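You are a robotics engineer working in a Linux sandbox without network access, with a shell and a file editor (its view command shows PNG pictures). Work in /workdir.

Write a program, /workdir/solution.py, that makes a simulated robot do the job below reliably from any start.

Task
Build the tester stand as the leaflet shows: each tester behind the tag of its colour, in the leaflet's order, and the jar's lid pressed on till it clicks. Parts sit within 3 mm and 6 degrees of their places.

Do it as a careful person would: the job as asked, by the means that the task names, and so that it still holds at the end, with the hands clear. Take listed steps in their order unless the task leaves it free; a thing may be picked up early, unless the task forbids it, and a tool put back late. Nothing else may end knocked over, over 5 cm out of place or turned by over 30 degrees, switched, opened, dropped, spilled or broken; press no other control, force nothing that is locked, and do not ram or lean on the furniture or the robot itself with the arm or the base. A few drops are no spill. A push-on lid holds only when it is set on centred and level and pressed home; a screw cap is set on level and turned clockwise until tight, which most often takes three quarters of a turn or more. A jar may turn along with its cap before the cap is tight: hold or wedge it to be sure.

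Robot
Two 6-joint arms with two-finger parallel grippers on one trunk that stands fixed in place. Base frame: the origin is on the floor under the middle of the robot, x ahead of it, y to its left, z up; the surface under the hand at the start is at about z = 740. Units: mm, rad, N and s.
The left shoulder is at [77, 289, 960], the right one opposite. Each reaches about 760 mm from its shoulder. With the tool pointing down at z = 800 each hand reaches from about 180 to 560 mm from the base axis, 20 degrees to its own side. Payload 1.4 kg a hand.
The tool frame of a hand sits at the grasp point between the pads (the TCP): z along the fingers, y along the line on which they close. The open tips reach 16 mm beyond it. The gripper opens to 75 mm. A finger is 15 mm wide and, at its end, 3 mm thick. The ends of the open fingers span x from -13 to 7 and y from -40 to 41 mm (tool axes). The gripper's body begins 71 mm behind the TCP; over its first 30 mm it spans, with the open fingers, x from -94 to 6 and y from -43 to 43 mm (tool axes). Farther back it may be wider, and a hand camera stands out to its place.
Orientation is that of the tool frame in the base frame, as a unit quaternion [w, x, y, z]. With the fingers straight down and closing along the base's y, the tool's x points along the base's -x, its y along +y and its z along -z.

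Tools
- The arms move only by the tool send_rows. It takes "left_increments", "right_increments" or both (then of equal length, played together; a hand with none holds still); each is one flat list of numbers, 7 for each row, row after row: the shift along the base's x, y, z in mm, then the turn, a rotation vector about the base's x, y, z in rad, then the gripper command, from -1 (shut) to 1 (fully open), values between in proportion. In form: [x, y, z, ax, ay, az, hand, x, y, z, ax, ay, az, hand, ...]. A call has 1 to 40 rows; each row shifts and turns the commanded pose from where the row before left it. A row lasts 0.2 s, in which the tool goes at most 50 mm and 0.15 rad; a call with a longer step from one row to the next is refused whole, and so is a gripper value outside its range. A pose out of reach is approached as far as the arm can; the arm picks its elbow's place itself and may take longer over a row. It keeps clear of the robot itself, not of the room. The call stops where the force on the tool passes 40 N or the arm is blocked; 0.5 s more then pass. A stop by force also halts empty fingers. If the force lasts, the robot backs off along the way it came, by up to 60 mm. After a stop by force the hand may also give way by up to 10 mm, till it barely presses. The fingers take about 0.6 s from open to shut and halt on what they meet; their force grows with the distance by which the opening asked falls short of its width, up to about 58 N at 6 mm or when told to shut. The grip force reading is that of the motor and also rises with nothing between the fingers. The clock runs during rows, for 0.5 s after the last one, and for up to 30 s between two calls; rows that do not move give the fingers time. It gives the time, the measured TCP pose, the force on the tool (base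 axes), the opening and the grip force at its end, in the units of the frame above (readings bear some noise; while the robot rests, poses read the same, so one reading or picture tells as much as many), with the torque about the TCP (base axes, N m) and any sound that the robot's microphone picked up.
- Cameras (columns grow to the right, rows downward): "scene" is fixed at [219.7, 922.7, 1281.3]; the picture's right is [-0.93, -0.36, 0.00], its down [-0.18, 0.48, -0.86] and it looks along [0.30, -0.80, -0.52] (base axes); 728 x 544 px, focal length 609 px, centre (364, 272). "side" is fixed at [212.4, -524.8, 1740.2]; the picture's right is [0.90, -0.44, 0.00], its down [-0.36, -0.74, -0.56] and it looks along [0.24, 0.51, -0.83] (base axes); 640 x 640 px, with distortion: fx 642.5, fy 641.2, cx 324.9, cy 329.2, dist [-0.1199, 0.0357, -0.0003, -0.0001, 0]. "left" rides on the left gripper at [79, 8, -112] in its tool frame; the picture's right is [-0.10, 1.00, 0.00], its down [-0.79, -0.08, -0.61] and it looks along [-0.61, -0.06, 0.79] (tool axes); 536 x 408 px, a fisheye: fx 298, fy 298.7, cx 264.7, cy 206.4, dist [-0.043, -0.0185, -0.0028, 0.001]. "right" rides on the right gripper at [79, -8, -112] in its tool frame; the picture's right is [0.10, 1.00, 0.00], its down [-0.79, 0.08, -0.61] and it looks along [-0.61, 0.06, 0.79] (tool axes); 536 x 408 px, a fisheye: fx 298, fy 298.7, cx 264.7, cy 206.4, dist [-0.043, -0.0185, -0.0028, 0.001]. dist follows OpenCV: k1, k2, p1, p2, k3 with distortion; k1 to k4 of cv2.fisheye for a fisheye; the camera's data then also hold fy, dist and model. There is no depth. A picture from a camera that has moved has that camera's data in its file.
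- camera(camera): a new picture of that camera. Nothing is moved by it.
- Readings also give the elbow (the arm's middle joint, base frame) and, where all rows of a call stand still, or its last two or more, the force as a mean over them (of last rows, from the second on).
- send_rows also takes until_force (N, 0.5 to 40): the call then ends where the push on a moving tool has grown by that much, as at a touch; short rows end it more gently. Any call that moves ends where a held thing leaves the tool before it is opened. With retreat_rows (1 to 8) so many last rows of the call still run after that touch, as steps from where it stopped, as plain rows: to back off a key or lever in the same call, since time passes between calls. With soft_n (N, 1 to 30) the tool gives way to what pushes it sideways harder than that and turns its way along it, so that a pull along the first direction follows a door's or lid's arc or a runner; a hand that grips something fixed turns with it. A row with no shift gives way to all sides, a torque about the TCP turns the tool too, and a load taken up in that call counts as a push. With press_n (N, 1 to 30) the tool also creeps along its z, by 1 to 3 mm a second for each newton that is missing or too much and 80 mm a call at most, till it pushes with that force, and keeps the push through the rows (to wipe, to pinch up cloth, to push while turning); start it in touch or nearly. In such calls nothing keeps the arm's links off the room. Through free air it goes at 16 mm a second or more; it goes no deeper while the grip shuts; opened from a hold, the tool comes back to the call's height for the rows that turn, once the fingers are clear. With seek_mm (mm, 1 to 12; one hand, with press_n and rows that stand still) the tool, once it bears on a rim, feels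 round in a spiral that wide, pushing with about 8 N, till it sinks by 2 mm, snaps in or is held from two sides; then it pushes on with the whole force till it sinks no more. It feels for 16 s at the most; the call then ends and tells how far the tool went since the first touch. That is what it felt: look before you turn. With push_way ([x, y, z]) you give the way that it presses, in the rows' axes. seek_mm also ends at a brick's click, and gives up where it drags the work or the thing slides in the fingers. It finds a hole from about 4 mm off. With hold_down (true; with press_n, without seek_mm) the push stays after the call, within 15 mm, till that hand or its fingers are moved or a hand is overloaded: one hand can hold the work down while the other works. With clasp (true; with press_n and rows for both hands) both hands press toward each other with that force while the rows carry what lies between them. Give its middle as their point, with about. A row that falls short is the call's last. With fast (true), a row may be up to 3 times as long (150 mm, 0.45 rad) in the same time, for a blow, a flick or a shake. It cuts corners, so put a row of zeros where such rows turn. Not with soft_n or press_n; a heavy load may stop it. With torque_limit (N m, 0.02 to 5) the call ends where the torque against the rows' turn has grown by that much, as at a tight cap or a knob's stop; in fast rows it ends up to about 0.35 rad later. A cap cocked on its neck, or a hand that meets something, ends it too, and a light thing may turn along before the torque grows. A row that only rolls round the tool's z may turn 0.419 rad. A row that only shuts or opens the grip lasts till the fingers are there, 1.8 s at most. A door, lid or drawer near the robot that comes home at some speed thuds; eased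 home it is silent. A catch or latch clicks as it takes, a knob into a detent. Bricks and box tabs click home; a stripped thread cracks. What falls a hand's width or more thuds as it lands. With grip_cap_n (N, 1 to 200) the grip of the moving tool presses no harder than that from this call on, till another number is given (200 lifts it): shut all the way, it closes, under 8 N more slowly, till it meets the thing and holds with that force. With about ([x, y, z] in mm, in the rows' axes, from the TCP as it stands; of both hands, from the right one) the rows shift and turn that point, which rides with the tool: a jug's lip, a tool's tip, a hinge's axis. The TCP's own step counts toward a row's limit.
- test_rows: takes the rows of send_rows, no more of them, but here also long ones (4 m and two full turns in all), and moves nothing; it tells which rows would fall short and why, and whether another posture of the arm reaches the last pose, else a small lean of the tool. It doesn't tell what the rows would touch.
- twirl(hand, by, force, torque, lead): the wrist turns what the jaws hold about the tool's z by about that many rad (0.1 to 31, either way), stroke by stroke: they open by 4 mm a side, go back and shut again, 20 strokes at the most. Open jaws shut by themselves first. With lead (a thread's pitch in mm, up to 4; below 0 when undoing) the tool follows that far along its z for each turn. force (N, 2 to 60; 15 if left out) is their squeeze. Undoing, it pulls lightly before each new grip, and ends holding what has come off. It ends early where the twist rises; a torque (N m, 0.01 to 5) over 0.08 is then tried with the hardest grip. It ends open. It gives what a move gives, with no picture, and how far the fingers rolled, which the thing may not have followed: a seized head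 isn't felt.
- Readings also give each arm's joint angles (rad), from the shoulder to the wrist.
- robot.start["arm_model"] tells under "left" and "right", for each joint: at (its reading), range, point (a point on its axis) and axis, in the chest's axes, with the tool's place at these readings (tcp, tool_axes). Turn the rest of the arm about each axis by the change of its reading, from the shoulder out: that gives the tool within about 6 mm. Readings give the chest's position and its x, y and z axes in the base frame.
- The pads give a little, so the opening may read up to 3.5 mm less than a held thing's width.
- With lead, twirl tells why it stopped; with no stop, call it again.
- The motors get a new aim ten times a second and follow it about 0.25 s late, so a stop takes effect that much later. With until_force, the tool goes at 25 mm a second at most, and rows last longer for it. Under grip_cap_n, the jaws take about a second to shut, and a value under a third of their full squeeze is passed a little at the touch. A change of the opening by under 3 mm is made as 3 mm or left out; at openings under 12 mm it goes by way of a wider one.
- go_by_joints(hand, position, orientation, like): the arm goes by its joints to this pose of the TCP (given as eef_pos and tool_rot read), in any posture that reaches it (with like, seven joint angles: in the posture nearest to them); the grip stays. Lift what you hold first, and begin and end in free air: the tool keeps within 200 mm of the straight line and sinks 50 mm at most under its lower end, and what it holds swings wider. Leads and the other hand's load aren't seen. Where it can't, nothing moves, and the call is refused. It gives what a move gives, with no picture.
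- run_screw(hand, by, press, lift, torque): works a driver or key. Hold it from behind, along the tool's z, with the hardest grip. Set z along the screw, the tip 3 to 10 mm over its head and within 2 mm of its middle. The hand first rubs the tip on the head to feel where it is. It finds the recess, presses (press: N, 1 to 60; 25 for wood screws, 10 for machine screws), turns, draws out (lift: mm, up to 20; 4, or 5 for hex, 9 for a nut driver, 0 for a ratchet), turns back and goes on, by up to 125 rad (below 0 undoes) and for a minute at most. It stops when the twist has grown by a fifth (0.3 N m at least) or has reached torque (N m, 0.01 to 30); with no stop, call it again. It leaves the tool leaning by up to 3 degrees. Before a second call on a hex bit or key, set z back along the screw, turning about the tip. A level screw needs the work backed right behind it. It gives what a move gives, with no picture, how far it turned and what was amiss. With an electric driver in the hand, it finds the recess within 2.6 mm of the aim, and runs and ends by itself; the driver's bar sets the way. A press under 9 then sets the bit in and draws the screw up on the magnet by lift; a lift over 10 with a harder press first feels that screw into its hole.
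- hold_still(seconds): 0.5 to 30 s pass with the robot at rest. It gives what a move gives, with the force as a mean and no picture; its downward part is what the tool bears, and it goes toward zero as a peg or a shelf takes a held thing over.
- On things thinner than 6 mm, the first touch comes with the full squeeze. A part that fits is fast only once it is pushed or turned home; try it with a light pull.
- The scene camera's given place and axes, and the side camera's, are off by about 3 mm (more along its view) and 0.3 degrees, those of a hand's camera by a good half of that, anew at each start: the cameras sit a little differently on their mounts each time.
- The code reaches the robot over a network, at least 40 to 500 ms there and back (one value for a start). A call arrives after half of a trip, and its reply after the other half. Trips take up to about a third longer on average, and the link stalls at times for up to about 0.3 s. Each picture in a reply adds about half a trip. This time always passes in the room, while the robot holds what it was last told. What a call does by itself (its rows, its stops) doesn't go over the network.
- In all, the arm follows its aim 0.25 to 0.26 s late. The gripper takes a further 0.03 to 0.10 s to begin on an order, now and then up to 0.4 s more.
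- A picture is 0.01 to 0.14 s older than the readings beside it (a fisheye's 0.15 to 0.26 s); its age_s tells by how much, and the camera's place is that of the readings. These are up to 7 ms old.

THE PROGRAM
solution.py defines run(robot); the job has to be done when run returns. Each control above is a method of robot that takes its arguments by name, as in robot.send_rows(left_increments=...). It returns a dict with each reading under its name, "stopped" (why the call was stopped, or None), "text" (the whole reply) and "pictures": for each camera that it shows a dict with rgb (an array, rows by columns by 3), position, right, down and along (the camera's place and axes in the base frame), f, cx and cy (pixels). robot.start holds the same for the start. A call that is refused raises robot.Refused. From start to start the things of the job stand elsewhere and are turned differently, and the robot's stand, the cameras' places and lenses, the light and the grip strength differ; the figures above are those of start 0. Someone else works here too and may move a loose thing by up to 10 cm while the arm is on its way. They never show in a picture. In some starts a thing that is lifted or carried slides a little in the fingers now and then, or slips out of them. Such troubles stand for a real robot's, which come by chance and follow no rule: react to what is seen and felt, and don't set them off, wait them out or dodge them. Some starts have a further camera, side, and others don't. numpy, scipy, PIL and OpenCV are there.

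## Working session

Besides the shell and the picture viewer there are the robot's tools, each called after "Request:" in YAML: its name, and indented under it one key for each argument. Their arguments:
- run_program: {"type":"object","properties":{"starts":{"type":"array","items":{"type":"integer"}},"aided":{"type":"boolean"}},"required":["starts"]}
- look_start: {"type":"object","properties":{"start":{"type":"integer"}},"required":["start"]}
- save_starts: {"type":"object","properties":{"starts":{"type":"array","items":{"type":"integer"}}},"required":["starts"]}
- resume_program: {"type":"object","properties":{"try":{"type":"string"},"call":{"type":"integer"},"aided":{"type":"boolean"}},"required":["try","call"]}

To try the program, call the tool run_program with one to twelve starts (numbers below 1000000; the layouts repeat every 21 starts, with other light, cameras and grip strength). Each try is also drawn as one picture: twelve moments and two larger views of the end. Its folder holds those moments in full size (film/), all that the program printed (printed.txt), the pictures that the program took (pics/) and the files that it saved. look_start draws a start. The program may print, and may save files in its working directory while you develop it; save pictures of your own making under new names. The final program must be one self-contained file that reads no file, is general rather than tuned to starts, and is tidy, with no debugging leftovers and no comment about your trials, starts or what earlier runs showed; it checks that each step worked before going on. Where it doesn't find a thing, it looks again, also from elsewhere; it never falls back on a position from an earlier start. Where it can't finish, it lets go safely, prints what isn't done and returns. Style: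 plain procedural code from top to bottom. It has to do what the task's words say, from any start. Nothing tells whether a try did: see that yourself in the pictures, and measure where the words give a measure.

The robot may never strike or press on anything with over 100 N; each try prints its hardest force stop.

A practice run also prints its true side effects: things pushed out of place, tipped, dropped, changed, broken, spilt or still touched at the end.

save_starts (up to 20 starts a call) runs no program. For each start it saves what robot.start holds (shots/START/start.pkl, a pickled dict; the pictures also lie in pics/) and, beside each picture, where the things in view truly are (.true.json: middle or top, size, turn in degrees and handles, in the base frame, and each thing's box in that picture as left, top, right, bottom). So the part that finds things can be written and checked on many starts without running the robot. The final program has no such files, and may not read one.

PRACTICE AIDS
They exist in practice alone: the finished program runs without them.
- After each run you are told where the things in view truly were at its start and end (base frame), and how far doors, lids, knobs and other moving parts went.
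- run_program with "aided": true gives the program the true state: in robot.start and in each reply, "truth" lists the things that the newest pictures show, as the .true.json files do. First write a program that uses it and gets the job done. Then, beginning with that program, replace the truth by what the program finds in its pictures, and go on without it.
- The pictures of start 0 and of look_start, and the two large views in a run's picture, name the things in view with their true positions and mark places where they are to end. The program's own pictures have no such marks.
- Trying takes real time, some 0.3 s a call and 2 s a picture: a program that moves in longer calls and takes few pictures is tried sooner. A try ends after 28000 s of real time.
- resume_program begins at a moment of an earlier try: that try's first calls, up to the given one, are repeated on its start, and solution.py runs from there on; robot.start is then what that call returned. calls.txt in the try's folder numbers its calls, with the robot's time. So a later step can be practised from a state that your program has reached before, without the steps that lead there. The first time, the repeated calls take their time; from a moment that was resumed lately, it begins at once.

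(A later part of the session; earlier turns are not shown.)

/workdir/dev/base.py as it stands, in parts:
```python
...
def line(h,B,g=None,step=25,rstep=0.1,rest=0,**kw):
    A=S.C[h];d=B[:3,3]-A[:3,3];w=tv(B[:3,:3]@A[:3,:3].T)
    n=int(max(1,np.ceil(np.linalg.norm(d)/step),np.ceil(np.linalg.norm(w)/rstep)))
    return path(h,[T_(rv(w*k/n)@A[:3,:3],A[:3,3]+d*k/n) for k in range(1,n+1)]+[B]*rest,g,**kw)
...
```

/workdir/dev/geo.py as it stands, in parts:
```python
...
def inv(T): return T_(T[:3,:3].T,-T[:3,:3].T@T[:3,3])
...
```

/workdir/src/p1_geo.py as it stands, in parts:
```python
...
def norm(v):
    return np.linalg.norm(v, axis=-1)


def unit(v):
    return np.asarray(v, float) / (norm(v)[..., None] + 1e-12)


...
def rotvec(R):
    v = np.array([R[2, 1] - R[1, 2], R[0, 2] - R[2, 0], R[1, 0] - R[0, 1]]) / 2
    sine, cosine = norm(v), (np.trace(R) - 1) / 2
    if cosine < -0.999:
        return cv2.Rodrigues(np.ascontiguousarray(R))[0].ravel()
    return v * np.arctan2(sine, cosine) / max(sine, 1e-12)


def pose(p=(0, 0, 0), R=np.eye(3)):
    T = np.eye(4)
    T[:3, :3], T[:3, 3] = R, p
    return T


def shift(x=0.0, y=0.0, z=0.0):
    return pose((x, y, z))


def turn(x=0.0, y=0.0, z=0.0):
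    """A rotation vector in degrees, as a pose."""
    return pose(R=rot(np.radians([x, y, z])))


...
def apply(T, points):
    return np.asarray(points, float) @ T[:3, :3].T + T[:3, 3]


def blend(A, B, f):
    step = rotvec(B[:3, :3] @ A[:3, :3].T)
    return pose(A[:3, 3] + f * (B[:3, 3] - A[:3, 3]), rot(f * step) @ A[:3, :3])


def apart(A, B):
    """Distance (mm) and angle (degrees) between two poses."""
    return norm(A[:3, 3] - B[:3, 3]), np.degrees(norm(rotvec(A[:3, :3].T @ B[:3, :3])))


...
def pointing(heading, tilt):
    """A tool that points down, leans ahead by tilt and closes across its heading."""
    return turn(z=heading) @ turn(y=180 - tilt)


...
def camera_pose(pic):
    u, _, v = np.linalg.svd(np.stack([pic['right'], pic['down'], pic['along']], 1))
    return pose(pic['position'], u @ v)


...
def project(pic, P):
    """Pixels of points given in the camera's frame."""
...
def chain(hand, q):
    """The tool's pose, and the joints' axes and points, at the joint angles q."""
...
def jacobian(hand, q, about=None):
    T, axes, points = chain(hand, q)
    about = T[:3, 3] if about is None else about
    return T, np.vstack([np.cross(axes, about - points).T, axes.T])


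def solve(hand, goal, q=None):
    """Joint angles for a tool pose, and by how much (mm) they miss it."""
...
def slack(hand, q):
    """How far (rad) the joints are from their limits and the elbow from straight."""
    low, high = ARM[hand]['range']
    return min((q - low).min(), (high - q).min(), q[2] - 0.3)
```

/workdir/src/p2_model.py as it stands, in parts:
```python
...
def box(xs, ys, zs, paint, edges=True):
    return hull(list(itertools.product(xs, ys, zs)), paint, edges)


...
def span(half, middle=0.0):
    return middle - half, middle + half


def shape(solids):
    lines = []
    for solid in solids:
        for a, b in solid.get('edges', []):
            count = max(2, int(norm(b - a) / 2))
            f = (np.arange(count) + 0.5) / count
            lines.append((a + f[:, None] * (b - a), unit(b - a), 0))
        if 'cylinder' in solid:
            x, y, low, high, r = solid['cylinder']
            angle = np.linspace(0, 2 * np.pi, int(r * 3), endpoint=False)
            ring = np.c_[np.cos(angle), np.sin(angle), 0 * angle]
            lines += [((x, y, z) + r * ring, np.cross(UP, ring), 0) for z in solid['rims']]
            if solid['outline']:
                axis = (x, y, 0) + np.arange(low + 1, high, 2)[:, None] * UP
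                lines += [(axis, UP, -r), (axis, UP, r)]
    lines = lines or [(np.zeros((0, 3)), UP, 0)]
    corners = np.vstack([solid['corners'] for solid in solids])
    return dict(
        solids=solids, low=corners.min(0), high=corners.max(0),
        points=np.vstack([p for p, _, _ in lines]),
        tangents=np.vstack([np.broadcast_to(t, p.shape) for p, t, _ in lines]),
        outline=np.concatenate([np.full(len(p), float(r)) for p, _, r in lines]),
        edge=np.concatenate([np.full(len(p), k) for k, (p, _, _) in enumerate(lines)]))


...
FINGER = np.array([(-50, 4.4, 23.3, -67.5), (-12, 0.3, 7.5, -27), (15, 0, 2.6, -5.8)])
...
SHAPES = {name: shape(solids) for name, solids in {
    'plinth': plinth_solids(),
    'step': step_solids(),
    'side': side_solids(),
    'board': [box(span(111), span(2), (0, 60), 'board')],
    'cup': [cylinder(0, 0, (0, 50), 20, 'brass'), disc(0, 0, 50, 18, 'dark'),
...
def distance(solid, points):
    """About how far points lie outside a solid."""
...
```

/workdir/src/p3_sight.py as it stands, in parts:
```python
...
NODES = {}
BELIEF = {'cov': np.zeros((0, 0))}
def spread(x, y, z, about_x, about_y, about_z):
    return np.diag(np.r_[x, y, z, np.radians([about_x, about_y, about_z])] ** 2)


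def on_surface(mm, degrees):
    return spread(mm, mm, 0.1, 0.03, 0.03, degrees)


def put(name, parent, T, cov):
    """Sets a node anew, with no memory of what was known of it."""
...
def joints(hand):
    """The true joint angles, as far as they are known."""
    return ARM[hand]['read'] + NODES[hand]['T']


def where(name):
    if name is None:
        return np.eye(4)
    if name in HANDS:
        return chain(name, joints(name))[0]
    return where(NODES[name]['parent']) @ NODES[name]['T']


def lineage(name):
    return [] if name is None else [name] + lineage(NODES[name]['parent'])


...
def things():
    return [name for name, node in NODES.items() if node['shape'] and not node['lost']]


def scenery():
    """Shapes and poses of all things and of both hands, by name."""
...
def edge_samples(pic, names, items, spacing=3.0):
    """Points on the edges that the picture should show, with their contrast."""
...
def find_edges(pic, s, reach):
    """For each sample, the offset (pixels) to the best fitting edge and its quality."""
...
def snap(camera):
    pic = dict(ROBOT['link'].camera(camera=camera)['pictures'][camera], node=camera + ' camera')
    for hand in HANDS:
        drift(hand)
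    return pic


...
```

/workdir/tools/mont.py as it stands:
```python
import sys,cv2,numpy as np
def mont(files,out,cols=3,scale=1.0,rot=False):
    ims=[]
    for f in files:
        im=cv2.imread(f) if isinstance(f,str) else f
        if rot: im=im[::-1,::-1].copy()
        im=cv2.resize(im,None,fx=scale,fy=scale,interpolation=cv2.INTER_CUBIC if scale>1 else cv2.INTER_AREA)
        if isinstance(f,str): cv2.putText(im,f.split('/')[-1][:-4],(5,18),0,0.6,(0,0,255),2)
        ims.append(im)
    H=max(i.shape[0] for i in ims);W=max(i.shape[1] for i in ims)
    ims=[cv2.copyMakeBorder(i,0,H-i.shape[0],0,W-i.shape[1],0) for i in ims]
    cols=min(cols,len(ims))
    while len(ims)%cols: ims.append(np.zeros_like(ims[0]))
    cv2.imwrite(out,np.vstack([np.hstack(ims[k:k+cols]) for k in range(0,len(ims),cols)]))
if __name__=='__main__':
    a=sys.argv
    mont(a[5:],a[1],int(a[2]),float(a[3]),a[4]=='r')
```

```bash
cd /workdir && python - <<'E'
import re
s=open('src/p3_sight.py').read()
s=s.replace("node=camera + ' camera'","node='camera ' + camera")
open('src/p3_sight.py','w').write(s)
s=open('src/p2_model.py').read()
s=s.replace('''        solids=solids, low=corners.min(0), high=corners.max(0),
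''','''        solids=solids, low=corners.min(0), high=corners.max(0),
        skin=np.vstack([skin(solid) for solid in solids]),
''')
s=s.replace('''def shape(solids):
''','''def skin(solid):
    """A few points on a solid, for telling whether it hits something."""
    if 'cylinder' in solid:
        x, y, low, high, r = solid['cylinder']
        return [(x + r * np.cos(a), y + r * np.sin(a), z)
                for a in np.radians(range(0, 360, 45)) for z in (low, (low + high) / 2, high)]
    return np.vstack([solid['corners']] + [np.linspace(a, b, 2 + int(norm(b - a) / 14))[1:-1]
                                           for a, b in solid['edges']])


def shape(solids):
''')
open('src/p2_model.py','w').write(s)
E
cat > src/p4_arm.py <<'E'


# --------------------------------------------------------------- clearance
# For this the arm is a cloud of balls: rows of x, y, z and radius.

def finger_balls():
    balls = []
    for z in (13.5, 9, 4, -2, -9, -17, -27, -38, -50):
        inner, outer, back = (np.interp(z, FINGER[:, 0], FINGER[:, k]) for k in (1, 2, 3))
        r = (outer - inner) / 2
        count = 2 + int((6.5 - back - 2 * r) / max(5, 1.5 * r))
        balls += [(x, inner + r, z, r) for x in np.linspace(back + r, 6.5 - r, count)]
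    return np.array(balls + [(x, 14, -62, 11) for x in range(-84, 0, 16)])


FINGER_BALLS = finger_balls()
BODY_BALLS = np.array([(x, y, -78, 16) for x in (-79, -55, -32, -9) for y in (-29, -10, 10, 29)]
                      + [(-45, 0, z, 40) for z in (-112, -140, -170)])
CAMERA_BALLS = np.array([(x, 8, -135 + x / 7, 7) for x in range(0, 75, 12)] + [(87, 8, -119, 17)])
FURNITURE = [(shape([box((-300, 135), span(450), (700, 925), 'dark')]), np.eye(4)),
             (shape([box((0, 200), span(330), (0, 330), 'paper')]), shift(720, 120, TABLE) @ turn(y=28))]


def held(hand):
    return next((name for name in things() if NODES[name]['parent'] == hand), None)


def arm_balls(hand, q, opening=None, load=True):
    T, _, points = chain(hand, q)
    finger = FINGER_BALLS + [0, (ARM[hand]['opening'] if opening is None else opening) / 2, 0, 0]
    mirror = np.array([1, -1, 1, 1])
    balls = [finger, finger * mirror, BODY_BALLS, CAMERA_BALLS * (1 if hand == 'left' else mirror)]
    if load and held(hand):
        node = NODES[held(hand)]
        balls.append(np.insert(apply(node['T'], node['shape']['skin']), 3, 1.0, axis=1))
    balls = np.vstack(balls)
    balls[:, :3] = apply(T, balls[:, :3])
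    links = np.vstack([np.linspace(points[1], points[2], 5), np.linspace(points[2], points[3], 7), points[4]])
    return np.vstack([balls, np.insert(links, 3, 46.0, axis=1)])


def obstacles(*but):
    return FURNITURE + [(NODES[name]['shape'], where(name)) for name in things()
                        if name not in but and lineage(name)[-1] not in HANDS]


def gap(balls, items, most=50.0):
    """The least room between the balls and the items or the table."""
    centres, radii = balls[:, :3], balls[:, 3]
    least = min(most, (centres[:, 2] - radii).min() - TABLE)
    for form, W in items:
        local = (centres - W[:3, 3]) @ W[:3, :3]
        near = norm(local - np.clip(local, form['low'], form['high'])) - radii < least
        for solid in form['solids'] if near.any() else []:
            least = min(least, (distance(solid, local[near]) - radii[near]).min())
    return least


def ball_gap(a, b):
    squares = (a[:, :3] ** 2).sum(1)[:, None] + (b[:, :3] ** 2).sum(1) - 2 * a[:, :3] @ b[:, :3].T
    return (np.sqrt(np.maximum(squares, 0)) - a[:, 3:] - b[:, 3]).min()


def other(hand):
    return HANDS[1 - HANDS.index(hand)]


def room_along(hand, path):
    balls = np.vstack([arm_balls(hand, q) for q in path])
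    return min(gap(balls, obstacles()), ball_gap(balls, arm_balls(other(hand), joints(other(hand)))) - 15)


# ------------------------------------------------------------------ motion

STIFFNESS = np.array([80, 80, 80, 10, 10, 10]) * 1000.0
WEIGHT = {}


class Trouble(Exception):
    """A step that did not work."""


def take_readings(reply):
    ROBOT['reply'] = reply
    for hand, arm in ARM.items():
        w, *v = reply[hand + '_tool_rot']
        arm['pose'] = pose(reply[hand + '_eef_pos'], rot(2 * np.arctan2(norm(v), w) * unit(v)))
        arm['read'] = solve(hand, arm['pose'], np.array(reply[hand + '_joint angles'])[JOINTS])[0]
        arm['opening'] = reply[hand + '_opening']


def connect(robot):
    """Sets up the arms and the cameras from the first readings."""
    start = robot.start
    ROBOT['link'] = robot
    chest = pose(start['chest position'], np.array(start['chest axes']).T)
    for hand in HANDS:
        model = start['arm_model'][hand]
        u, _, v = np.linalg.svd(np.array(model['tool_axes']).T)
        ARM[hand] = dict(
            chest=chest, tool=pose(model['tcp'], u @ v), base=apply(chest, model['point'][0]),
            axis=unit(np.array(model['axis'])[JOINTS]), point=np.array(model['point'])[JOINTS],
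            at=np.array(model['at'])[JOINTS], range=np.array(model['range'])[JOINTS].T,
            sag=np.zeros(6), lag=np.array([4.5, 15.5, 6, 7, 9, 6]) / 1000, grip=1.0)
    take_readings(start)
    for hand, arm in ARM.items():
        arm.update(command=arm['pose'], looked=arm['read'])
        reach = jacobian(hand, arm['read'])[1][:3]
        put(hand, None, np.zeros(6), np.linalg.inv(np.eye(6) / 0.04 ** 2 + reach.T @ reach / 7 ** 2))
    for camera, pic in start['pictures'].items():
        if camera in HANDS:
            put('camera ' + camera, camera, inv(ARM[camera]['pose']) @ camera_pose(pic),
                spread(2, 2, 2, 0.25, 0.25, 0.25))
        else:
            put('camera ' + camera, None, camera_pose(pic), spread(3, 3, 5, 0.35, 0.35, 0.35))


def send(hand, commands, grips=None, **options):
    """Plays joint commands, one to a row. Returns whether all of them ran."""
    arm, rows = ARM[hand], []
    low, high = arm['range']
    for q, grip in zip(commands, grips or itertools.repeat(arm['grip'])):
        A, B = arm['command'], chain(hand, np.clip(q, low + 0.02, high - 0.02))[0]
        step = np.r_[B[:3, 3] - A[:3, 3], rotvec(B[:3, :3] @ A[:3, :3].T)]
        count = 1 + int(max(norm(step[:3]) / 49, norm(step[3:]) / 0.148))
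        rows += [[*(step / count).tolist(), float(grip)]] * count
        arm.update(command=B, grip=grip)
    for first in range(0, len(rows), 40):
        reply = ROBOT['link'].send_rows(**{hand + '_increments': sum(rows[first:first + 40], [])}, **options)
        take_readings(reply)
        if reply['stopped'] or 'short' in reply['text']:
            arm['command'] = arm['pose']
            return False
    return True


def spring(hand, q, force, point=None):
    """The command's offset that makes the tool push with a force at a point."""
    return jacobian(hand, q, point)[1][:3].T @ force / STIFFNESS


def bearing_load(hand, q):
    name = held(hand)
    if not name:
        return 0.0
    node = NODES[name]
    middle = apply(chain(hand, q)[0] @ node['T'], (node['shape']['low'] + node['shape']['high']) / 2)
    return spring(hand, q, WEIGHT.get(name.split()[0], 0.0) * UP, middle)


def drive(hand, path, offsets=None):
    """Follows true joint angles. In free air (no offsets) it learns the joints' lag."""
    arm, commands = ARM[hand], []
    way, mark = np.zeros(6), joints(hand)
    for k, q in enumerate(path):
        moves = abs(q - mark) > 0.0012
        way, mark = np.where(moves, np.sign(q - mark), way), np.where(moves, q, mark)
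        commands.append(q - NODES[hand]['T'] + arm['sag'] + arm['lag'] * way + bearing_load(hand, q)
                        + (0 if offsets is None else offsets[k]))
    done = send(hand, commands)
    if done and offsets is None:
        short = np.clip(path[-1] - joints(hand), -0.02, 0.02) * abs(way)
        arm['sag'] += 0.5 * short
        arm['lag'] = np.clip(arm['lag'] + 0.15 * short * way, 0.002, 0.03)
    return done


def eased(count):
    return (1 - np.cos(np.pi * np.arange(1, count + 1) / count)) / 2


def joint_path(hand, poses, q=None):
    path = [joints(hand) if q is None else q]
    for T in poses:
        q, miss = solve(hand, T, path[-1])
        if miss > 3:
            raise Trouble('a pose is out of reach')
        path.append(q)
    return path[1:]


def glide(hand, goal, step=12.0):
    """Moves the tool along a straight line."""
    start = where(hand)
    mm, degrees = apart(start, goal)
    count = 1 + int(max(mm / step, degrees / 4))
    return drive(hand, joint_path(hand, [blend(start, goal, f) for f in eased(count)]))


def settle(hand, goal, within=1.0, tries=3):
    for _ in range(tries):
        mm, degrees = apart(where(hand), goal)
        if mm < within and degrees < 0.7 * within:
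            break
        glide(hand, goal)


def joint_leg(hand, a, b, speed=1.0):
    ends = [chain(hand, a + f * (b - a))[0] for f in (0, 0.5, 1)]
    mm, degrees = np.add(apart(*ends[:2]), apart(*ends[1:]))
    return [a + f * (b - a) for f in eased(2 + int(max(mm / 28, degrees / 5) / speed))]


def raised(hand, q, height):
    """The posture q lifted to a height, and drawn in as far as that needs."""
    T = chain(hand, q)[0]
    inward = unit((ARM[hand]['base'] - T[:3, 3]) * [1, 1, 0])
    for back in (0, 20, 50, 100):
        lifted, miss = solve(hand, pose(max(0, height - T[2, 3]) * UP + back * inward) @ T, q)
        if miss < 1 and slack(hand, lifted) > 0:
            break
    return lifted


def travel(hand, goal):
    """Goes to a pose, over whatever is in the way."""
    start, (end, miss) = joints(hand), solve(hand, goal)
    if miss > 3:
        raise Trouble('a pose is out of reach')
    needed = min(25, room_along(hand, [start, end]) - 2)
    low = min(where(hand)[2, 3], goal[2, 3])
    routes = []
    for rise in (0, 40, 80, 130, 180, 240, 300):
        stops = [start, raised(hand, start, low + rise), raised(hand, end, low + rise), end]
        legs = [(a, b) for a, b in zip(stops, stops[1:]) if abs(a - b).max() > 0.003] or [(start, end)]
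        routes.append((room_along(hand, [q for a, b in legs for q in joint_leg(hand, a, b)]), legs))
        if routes[-1][0] >= needed:
            break
    room, legs = max(routes, key=lambda route: route[0])
    if room < min(needed, 8):
        raise Trouble('there is no free way')
    return drive(hand, [q for a, b in legs for q in joint_leg(hand, a, b)])


def set_fingers(hand, opening, **options):
    """Takes the strain off the arm, then moves the fingers."""
    arm = ARM[hand]
    rest = arm['read'] + arm['sag']
    grip = min(1.0, opening / 37.5 - 1)
    send(hand, [rest] * 3, [arm['grip'], grip, grip], **options)
E
cat > src/dev.py <<'E'


# ---------------------------------------------------------------- dev only
import pickle,time,os,json
np.set_printoptions(precision=1,suppress=True,linewidth=200)
DEV=dict(calls=0,pics=0,t0=time.time())
class Link:
    def __init__(s,robot): s.r=robot;s.start=robot.start;s.Refused=robot.Refused
    def __getattr__(s,k):
        def f(**kw):
            DEV['calls']+=1;r=getattr(s.r,k)(**kw)
            if 'truth' in r:DEV['truth']=r['truth']
            if k!='camera' and (r.get('stopped') or 'short' in r['text']):log('!!',r['stopped'],[l for l in r['text'].split('\n') if 'short' in l])
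            return r
        return f
def log(*a):
    with open('log.txt','a') as f:print('[%d %ds]'%(DEV['calls'],time.time()-DEV['t0']),*a,file=f)
def overlay(pic,names=None,k=1.5):
    it=scenery();s=edge_samples(pic,names or things(),it);d,q=find_edges(pic,s,2)
    im=cv2.resize(pic['rgb'][...,::-1],None,fx=k,fy=k,interpolation=cv2.INTER_CUBIC);im=np.clip(im*1.2,0,255).astype(np.uint8)
    for u,dd,qq in zip(s['pixel'],d,q):
        cv2.circle(im,tuple(np.round(((u+.5)*k-.5)*16).astype(int)),10,(0,255,0) if qq>0 and abs(dd)<1 else (0,0,255),-1,cv2.LINE_AA,4)
    return np.ascontiguousarray(im[::-1,::-1]) if pic.get('model')=='fisheye' else im
def state():
    return dict(nodes={n:{k:v for k,v in d.items() if k!='shape'} for n,d in NODES.items()},cov=BELIEF['cov'],arm=ARM,robot={k:v for k,v in ROBOT.items() if k not in('link','reply')},calls=DEV['calls'])
def load_state(st):
    NODES.clear();ARM.clear()
    for n,d in st['nodes'].items():NODES[n]=dict(d,shape=SHAPES.get(n if n in SHAPES else n.split()[0]))
    BELIEF['cov']=st['cov'];ARM.update(st['arm']);ROBOT.update(st['robot']);DEV['calls']=st['calls']
def checkpoint(tag):
    pickle.dump(state(),open('ck_%s.pkl'%tag.replace(' ','_'),'wb'));log('== checkpoint',tag,'call',DEV['calls'])
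_look=look
def look(camera,*wanted,**kw):
    before=pickle.dumps(state());t=time.process_time();pic=_look(camera,*wanted,**kw)
    pickle.dump(dict(before=pickle.loads(before),after=state(),pic={k:v for k,v in pic.items() if isinstance(k,str)},wanted=wanted),open('look_%04d.pkl'%DEV['calls'],'wb'))
    log('look',camera,{str(k):round(float(v),2) for k,v in pic['share'].items()},'%.1fs'%(time.process_time()-t))
    return pic
def six(T): return np.r_[T[:3,3],np.degrees(rotvec(T[:3,:3]))]
def from_truth(tr):
    P=lambda t:shift(*t['centre'][:2],t['foot_top_z'][0])@turn(z=t['yaw'])
    g=lambda n:[P(t) for t in tr if n in t['name']]
    put('plinth',None,g('plinth')[0],on_surface(1,1))
    stock('left tray',g('name board')[0]@shift(z=-8),on_surface(1,1));stock('right tray',g('red tester')[0]@shift(z=-8),on_surface(1,1))
    for n,T in zip(('step 1','step 2'),sorted(g('wooden'),key=lambda T:T[0,3])):
        par='left tray' if T[2,3]>743 else None;put(n,par,inv(where(par))@T,on_surface(1,1))
E
cat > src/p5_find.py <<'E'


# ---------------------------------------------------------- finding things

STOCK = {
    'left tray': {
        'side 1': (-55, 45, 8, 90), 'side 2': (-55, 88, 8, 90), 'board': (0, 0, 8, 0),
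        'step 1': (0, -138, 6, 0), 'step 2': (0, -62, 6, 0), 'cup': (98, 76, 6, 0)},
    'right tray': {
        'tester purple': (-70, 0, 8, 0), 'tester red': (0, 0, 8, 0), 'tester green': (70, 0, 8, 0),
        'tester orange': (-70, 60, 8, 0), 'tester yellow': (0, 60, 8, 0), 'tester blue': (70, 60, 8, 0),
        'tag red': (-70, -114, 8, 0), 'tag green': (0, -114, 8, 0), 'tag orange': (70, -114, 8, 0),
        'tag yellow': (-70, -154, 8, 0), 'tag purple': (0, -154, 8, 0), 'tag blue': (70, -154, 8, 0),
        'jar': (-40, -64, 6, 0), 'lid': (40, -64, 6, 0)}}


def stock(tray, T, cov):
    """Puts a tray with its parts as they are packed."""
    put(tray, None, T, cov)
    for name, (x, y, z, yaw) in STOCK[tray].items():
        put(name, tray, shift(x, y, z) @ turn(z=yaw), on_surface(0.5, 0.5) if z == 8 else on_surface(6, 3))
E
cat > tools/lib.py <<'E'
import sys,glob,os
sys.path[:0]=['/workdir/tools']
_src=''.join(open(f).read() for f in sorted(glob.glob('/workdir/src/p[0-9]*.py')))+open('/workdir/src/dev.py').read()
exec(compile(_src,'all','exec'))
from mont import mont
def log(*a): print(*a)
def truth(s):
    T={}
    for f in glob.glob(f'/workdir/shots/{s}/pics/*.true.json'):
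        for t in json.load(open(f))['things']: T[(t['name'],tuple(t['centre']))]=t
    return [t for k,t in sorted(T.items())]
class Fake:
    def __init__(s,n): s.start=pickle.load(open(f'/workdir/shots/{n}/start.pkl','rb'))
    def camera(s,camera): return dict(pictures={camera:s.start['pictures'][camera]})
def begin(n,tr=True):
    NODES.clear();ARM.clear();BELIEF['cov']=np.zeros((0,0));connect(Fake(n))
    if tr:from_truth(truth(n))
E
cat > tools/t1.py <<'E'
exec(open('/workdir/tools/lib.py').read())
ims=[]
for n in(0,2,4):
    begin(n)
    for c in('scene','left','right'):
        t=time.time();pic=_look(c,*(['cup'] if c=='scene' else ['jar','lid']));print(n,c,pic['share'],time.time()-t);ims.append(overlay(pic,k=1))
    print([NODES[k]['T'][:3,3] for k in('cup','jar','lid')])
mont(ims,'viz/a.png',3,0.85)
t=time.time();print(solve('left',shift(500,300,800)@pointing(0,20)),time.time()-t)
t=time.time();print(room_along('left',[joints('left')]),time.time()-t,len(arm_balls('left',joints('left'))))
E
python tools/t1.py
```

```text
0 scene {'room': np.float64(0.9167042549992482), 'cup': np.float64(0.11320754716981139)} 0.5353193283081055
0 left {'room': np.float64(0.8516688105070745), 'jar': np.float64(0.48695652173913034), 'lid': np.float64(0.9359605911330049)} 0.4471015930175781
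0 right {'room': np.float64(0.859215475550779), 'jar': 0.0, 'lid': 0.0} 0.23257899284362793
[array([98., 76.,  6.]), array([-40., -64.,   6.]), array([ 39.7, -64.2,   6. ])]
2 scene {'room': np.float64(0.9072077784823503), 'cup': np.float64(0.23270440251572327)} 0.3616447448730469
2 left {'room': np.float64(0.9022082018927444), 'jar': 0.0, 'lid': np.float64(0.9782608695652173)} 0.44524121284484863
2 right {'room': np.float64(0.8073039742212674), 'jar': 0.0, 'lid': 0.0} 0.24120426177978516
[array([98., 76.,  6.]), array([-40., -64.,   6.]), array([ 40.1, -63.8,   6. ])]
4 scene {'room': np.float64(0.9332977328996552), 'cup': np.float64(0.5296803652968037)} 0.5423181056976318
4 left {'room': np.float64(0.8843055348351484), 'jar': np.float64(0.06578947368421052), 'lid': np.float64(0.9359605911330049)} 0.46125268936157227
4 right {'room': np.float64(0.8149736147757255), 'jar': 0.0, 'lid': 0.0} 0.23178839683532715
[array([106.2,  68.3,   6. ]), array([-40., -64.,   6.]), array([ 39.4, -64.2,   6. ])]
(array([-0. ,  0.7,  1.7,  0.5,  1.6, -0. ]), np.float64(4.9283146996156806e-05)) 0.0011873245239257812
-11.100000000000023 0.0012254714965820312 148
```

View /workdir/viz/a.png

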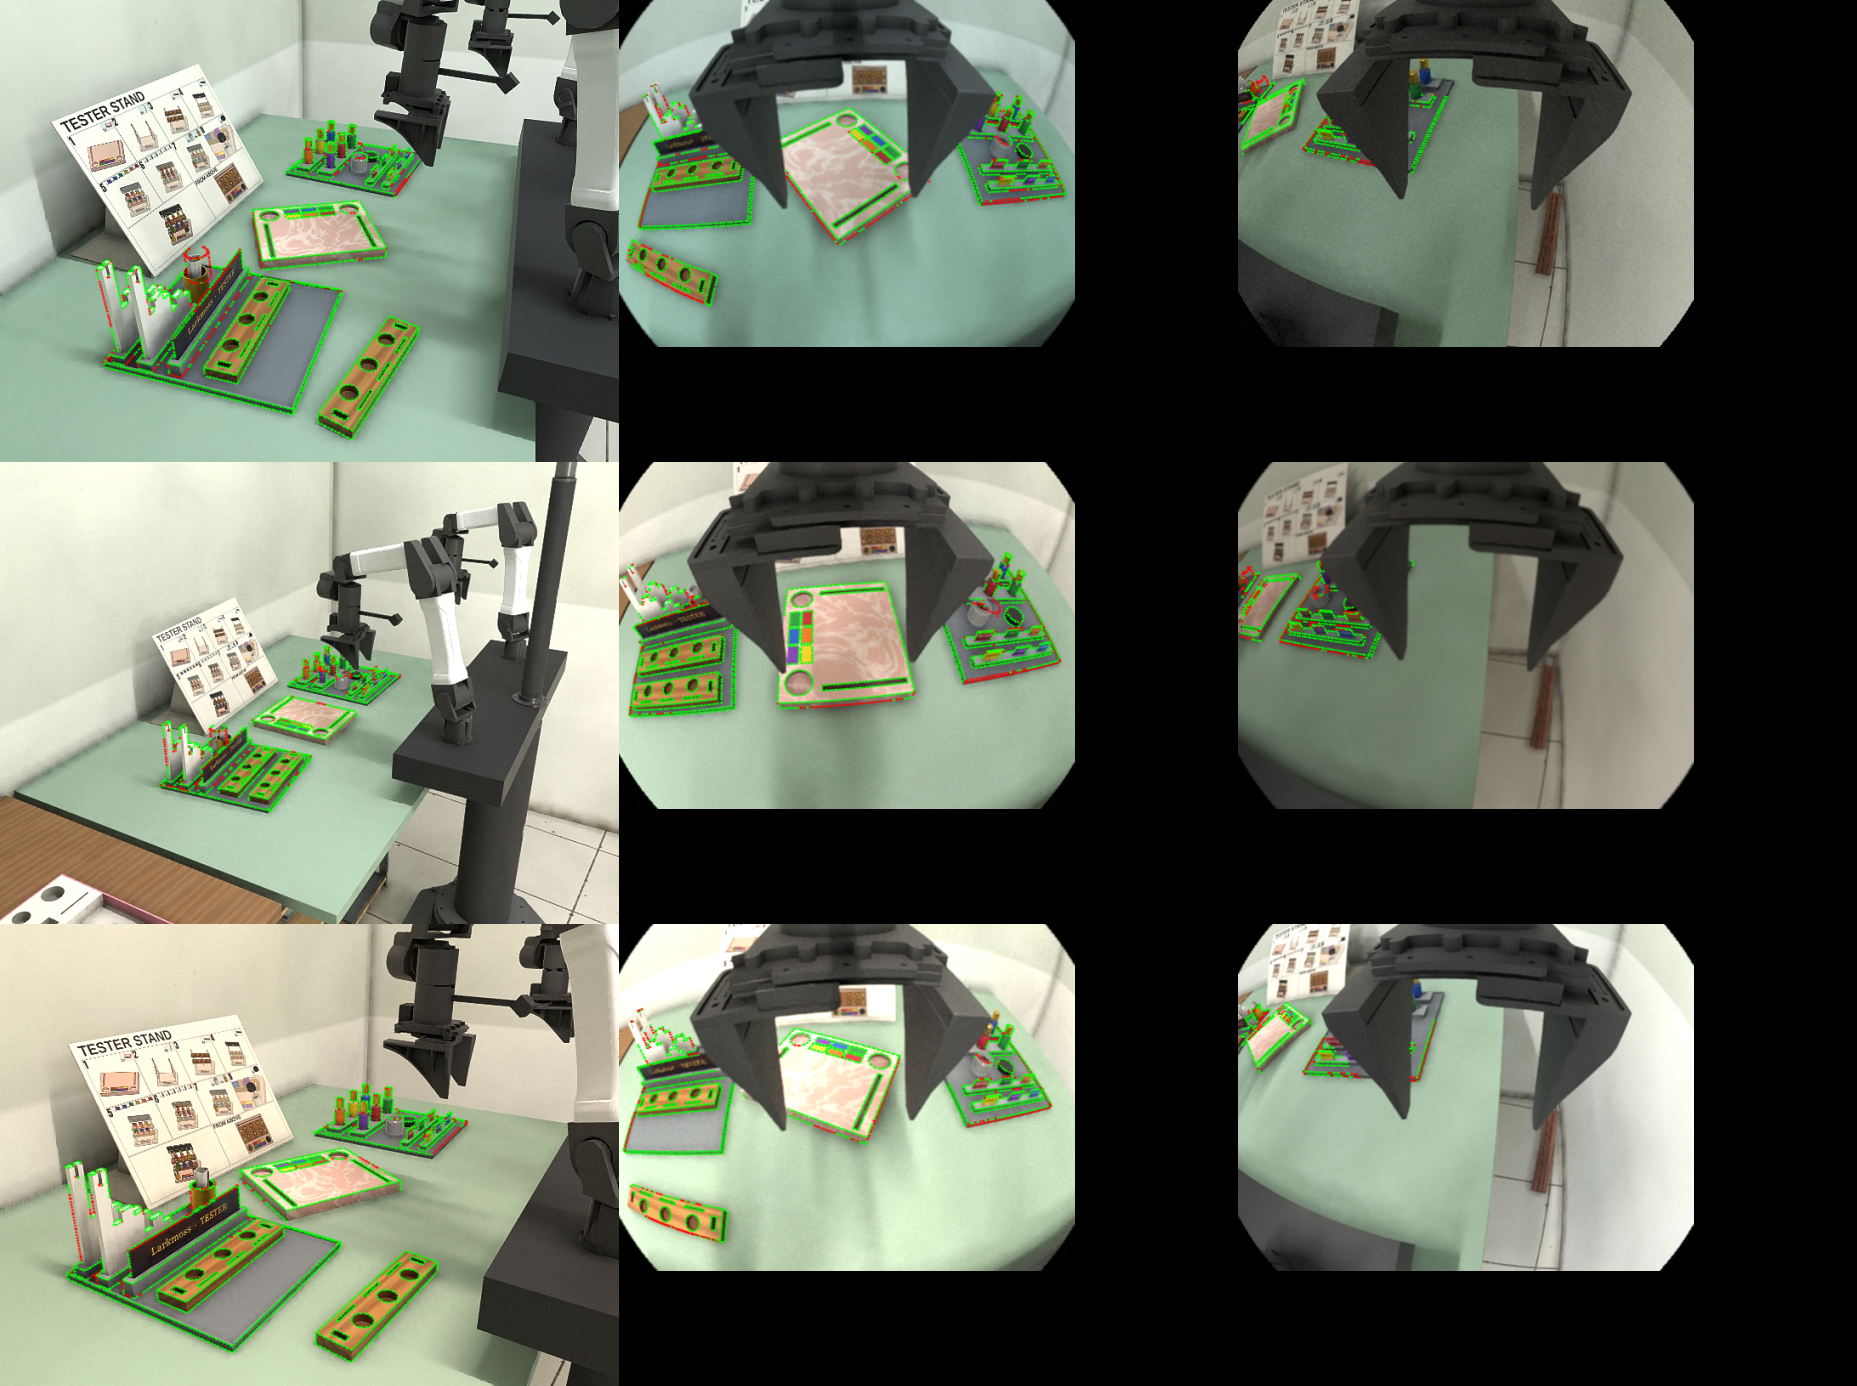

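```bash
cd /workdir && cat > tools/t2.py <<'E'
exec(open('/workdir/tools/lib.py').read())
runs=pickle.load(open('ba1.pkl','rb'));ims=[]
for kind,z in(('cup',40),('jar',20)):
  for R in runs:
    W=[o[1] for o in R['O'] if o[0]==kind][0];c=[]
    for v in R['V']:
        if v['X'] is None:continue
        Pc=apply(inv(v['C'])@W,(0,0,z));uv=project(v['p'],Pc)
        if 60<uv[0]<476 and 50<uv[1]<185:c.append((norm(Pc),uv,v))
    c.sort(key=lambda a:a[0])
    for d,uv,v in c[:3]:
        r=int(298*60/d);im=cv2.getRectSubPix(v['p']['rgb'],(2*r,2*r),tuple(uv))[::-1,::-1,::-1]
        ims.append(np.clip(cv2.resize(im,(270,270),interpolation=cv2.INTER_CUBIC)*1.3,0,255).astype(np.uint8))
mont(ims,'viz/a.png',6)
E
python tools/t2.py
```

```text
(no output)
```

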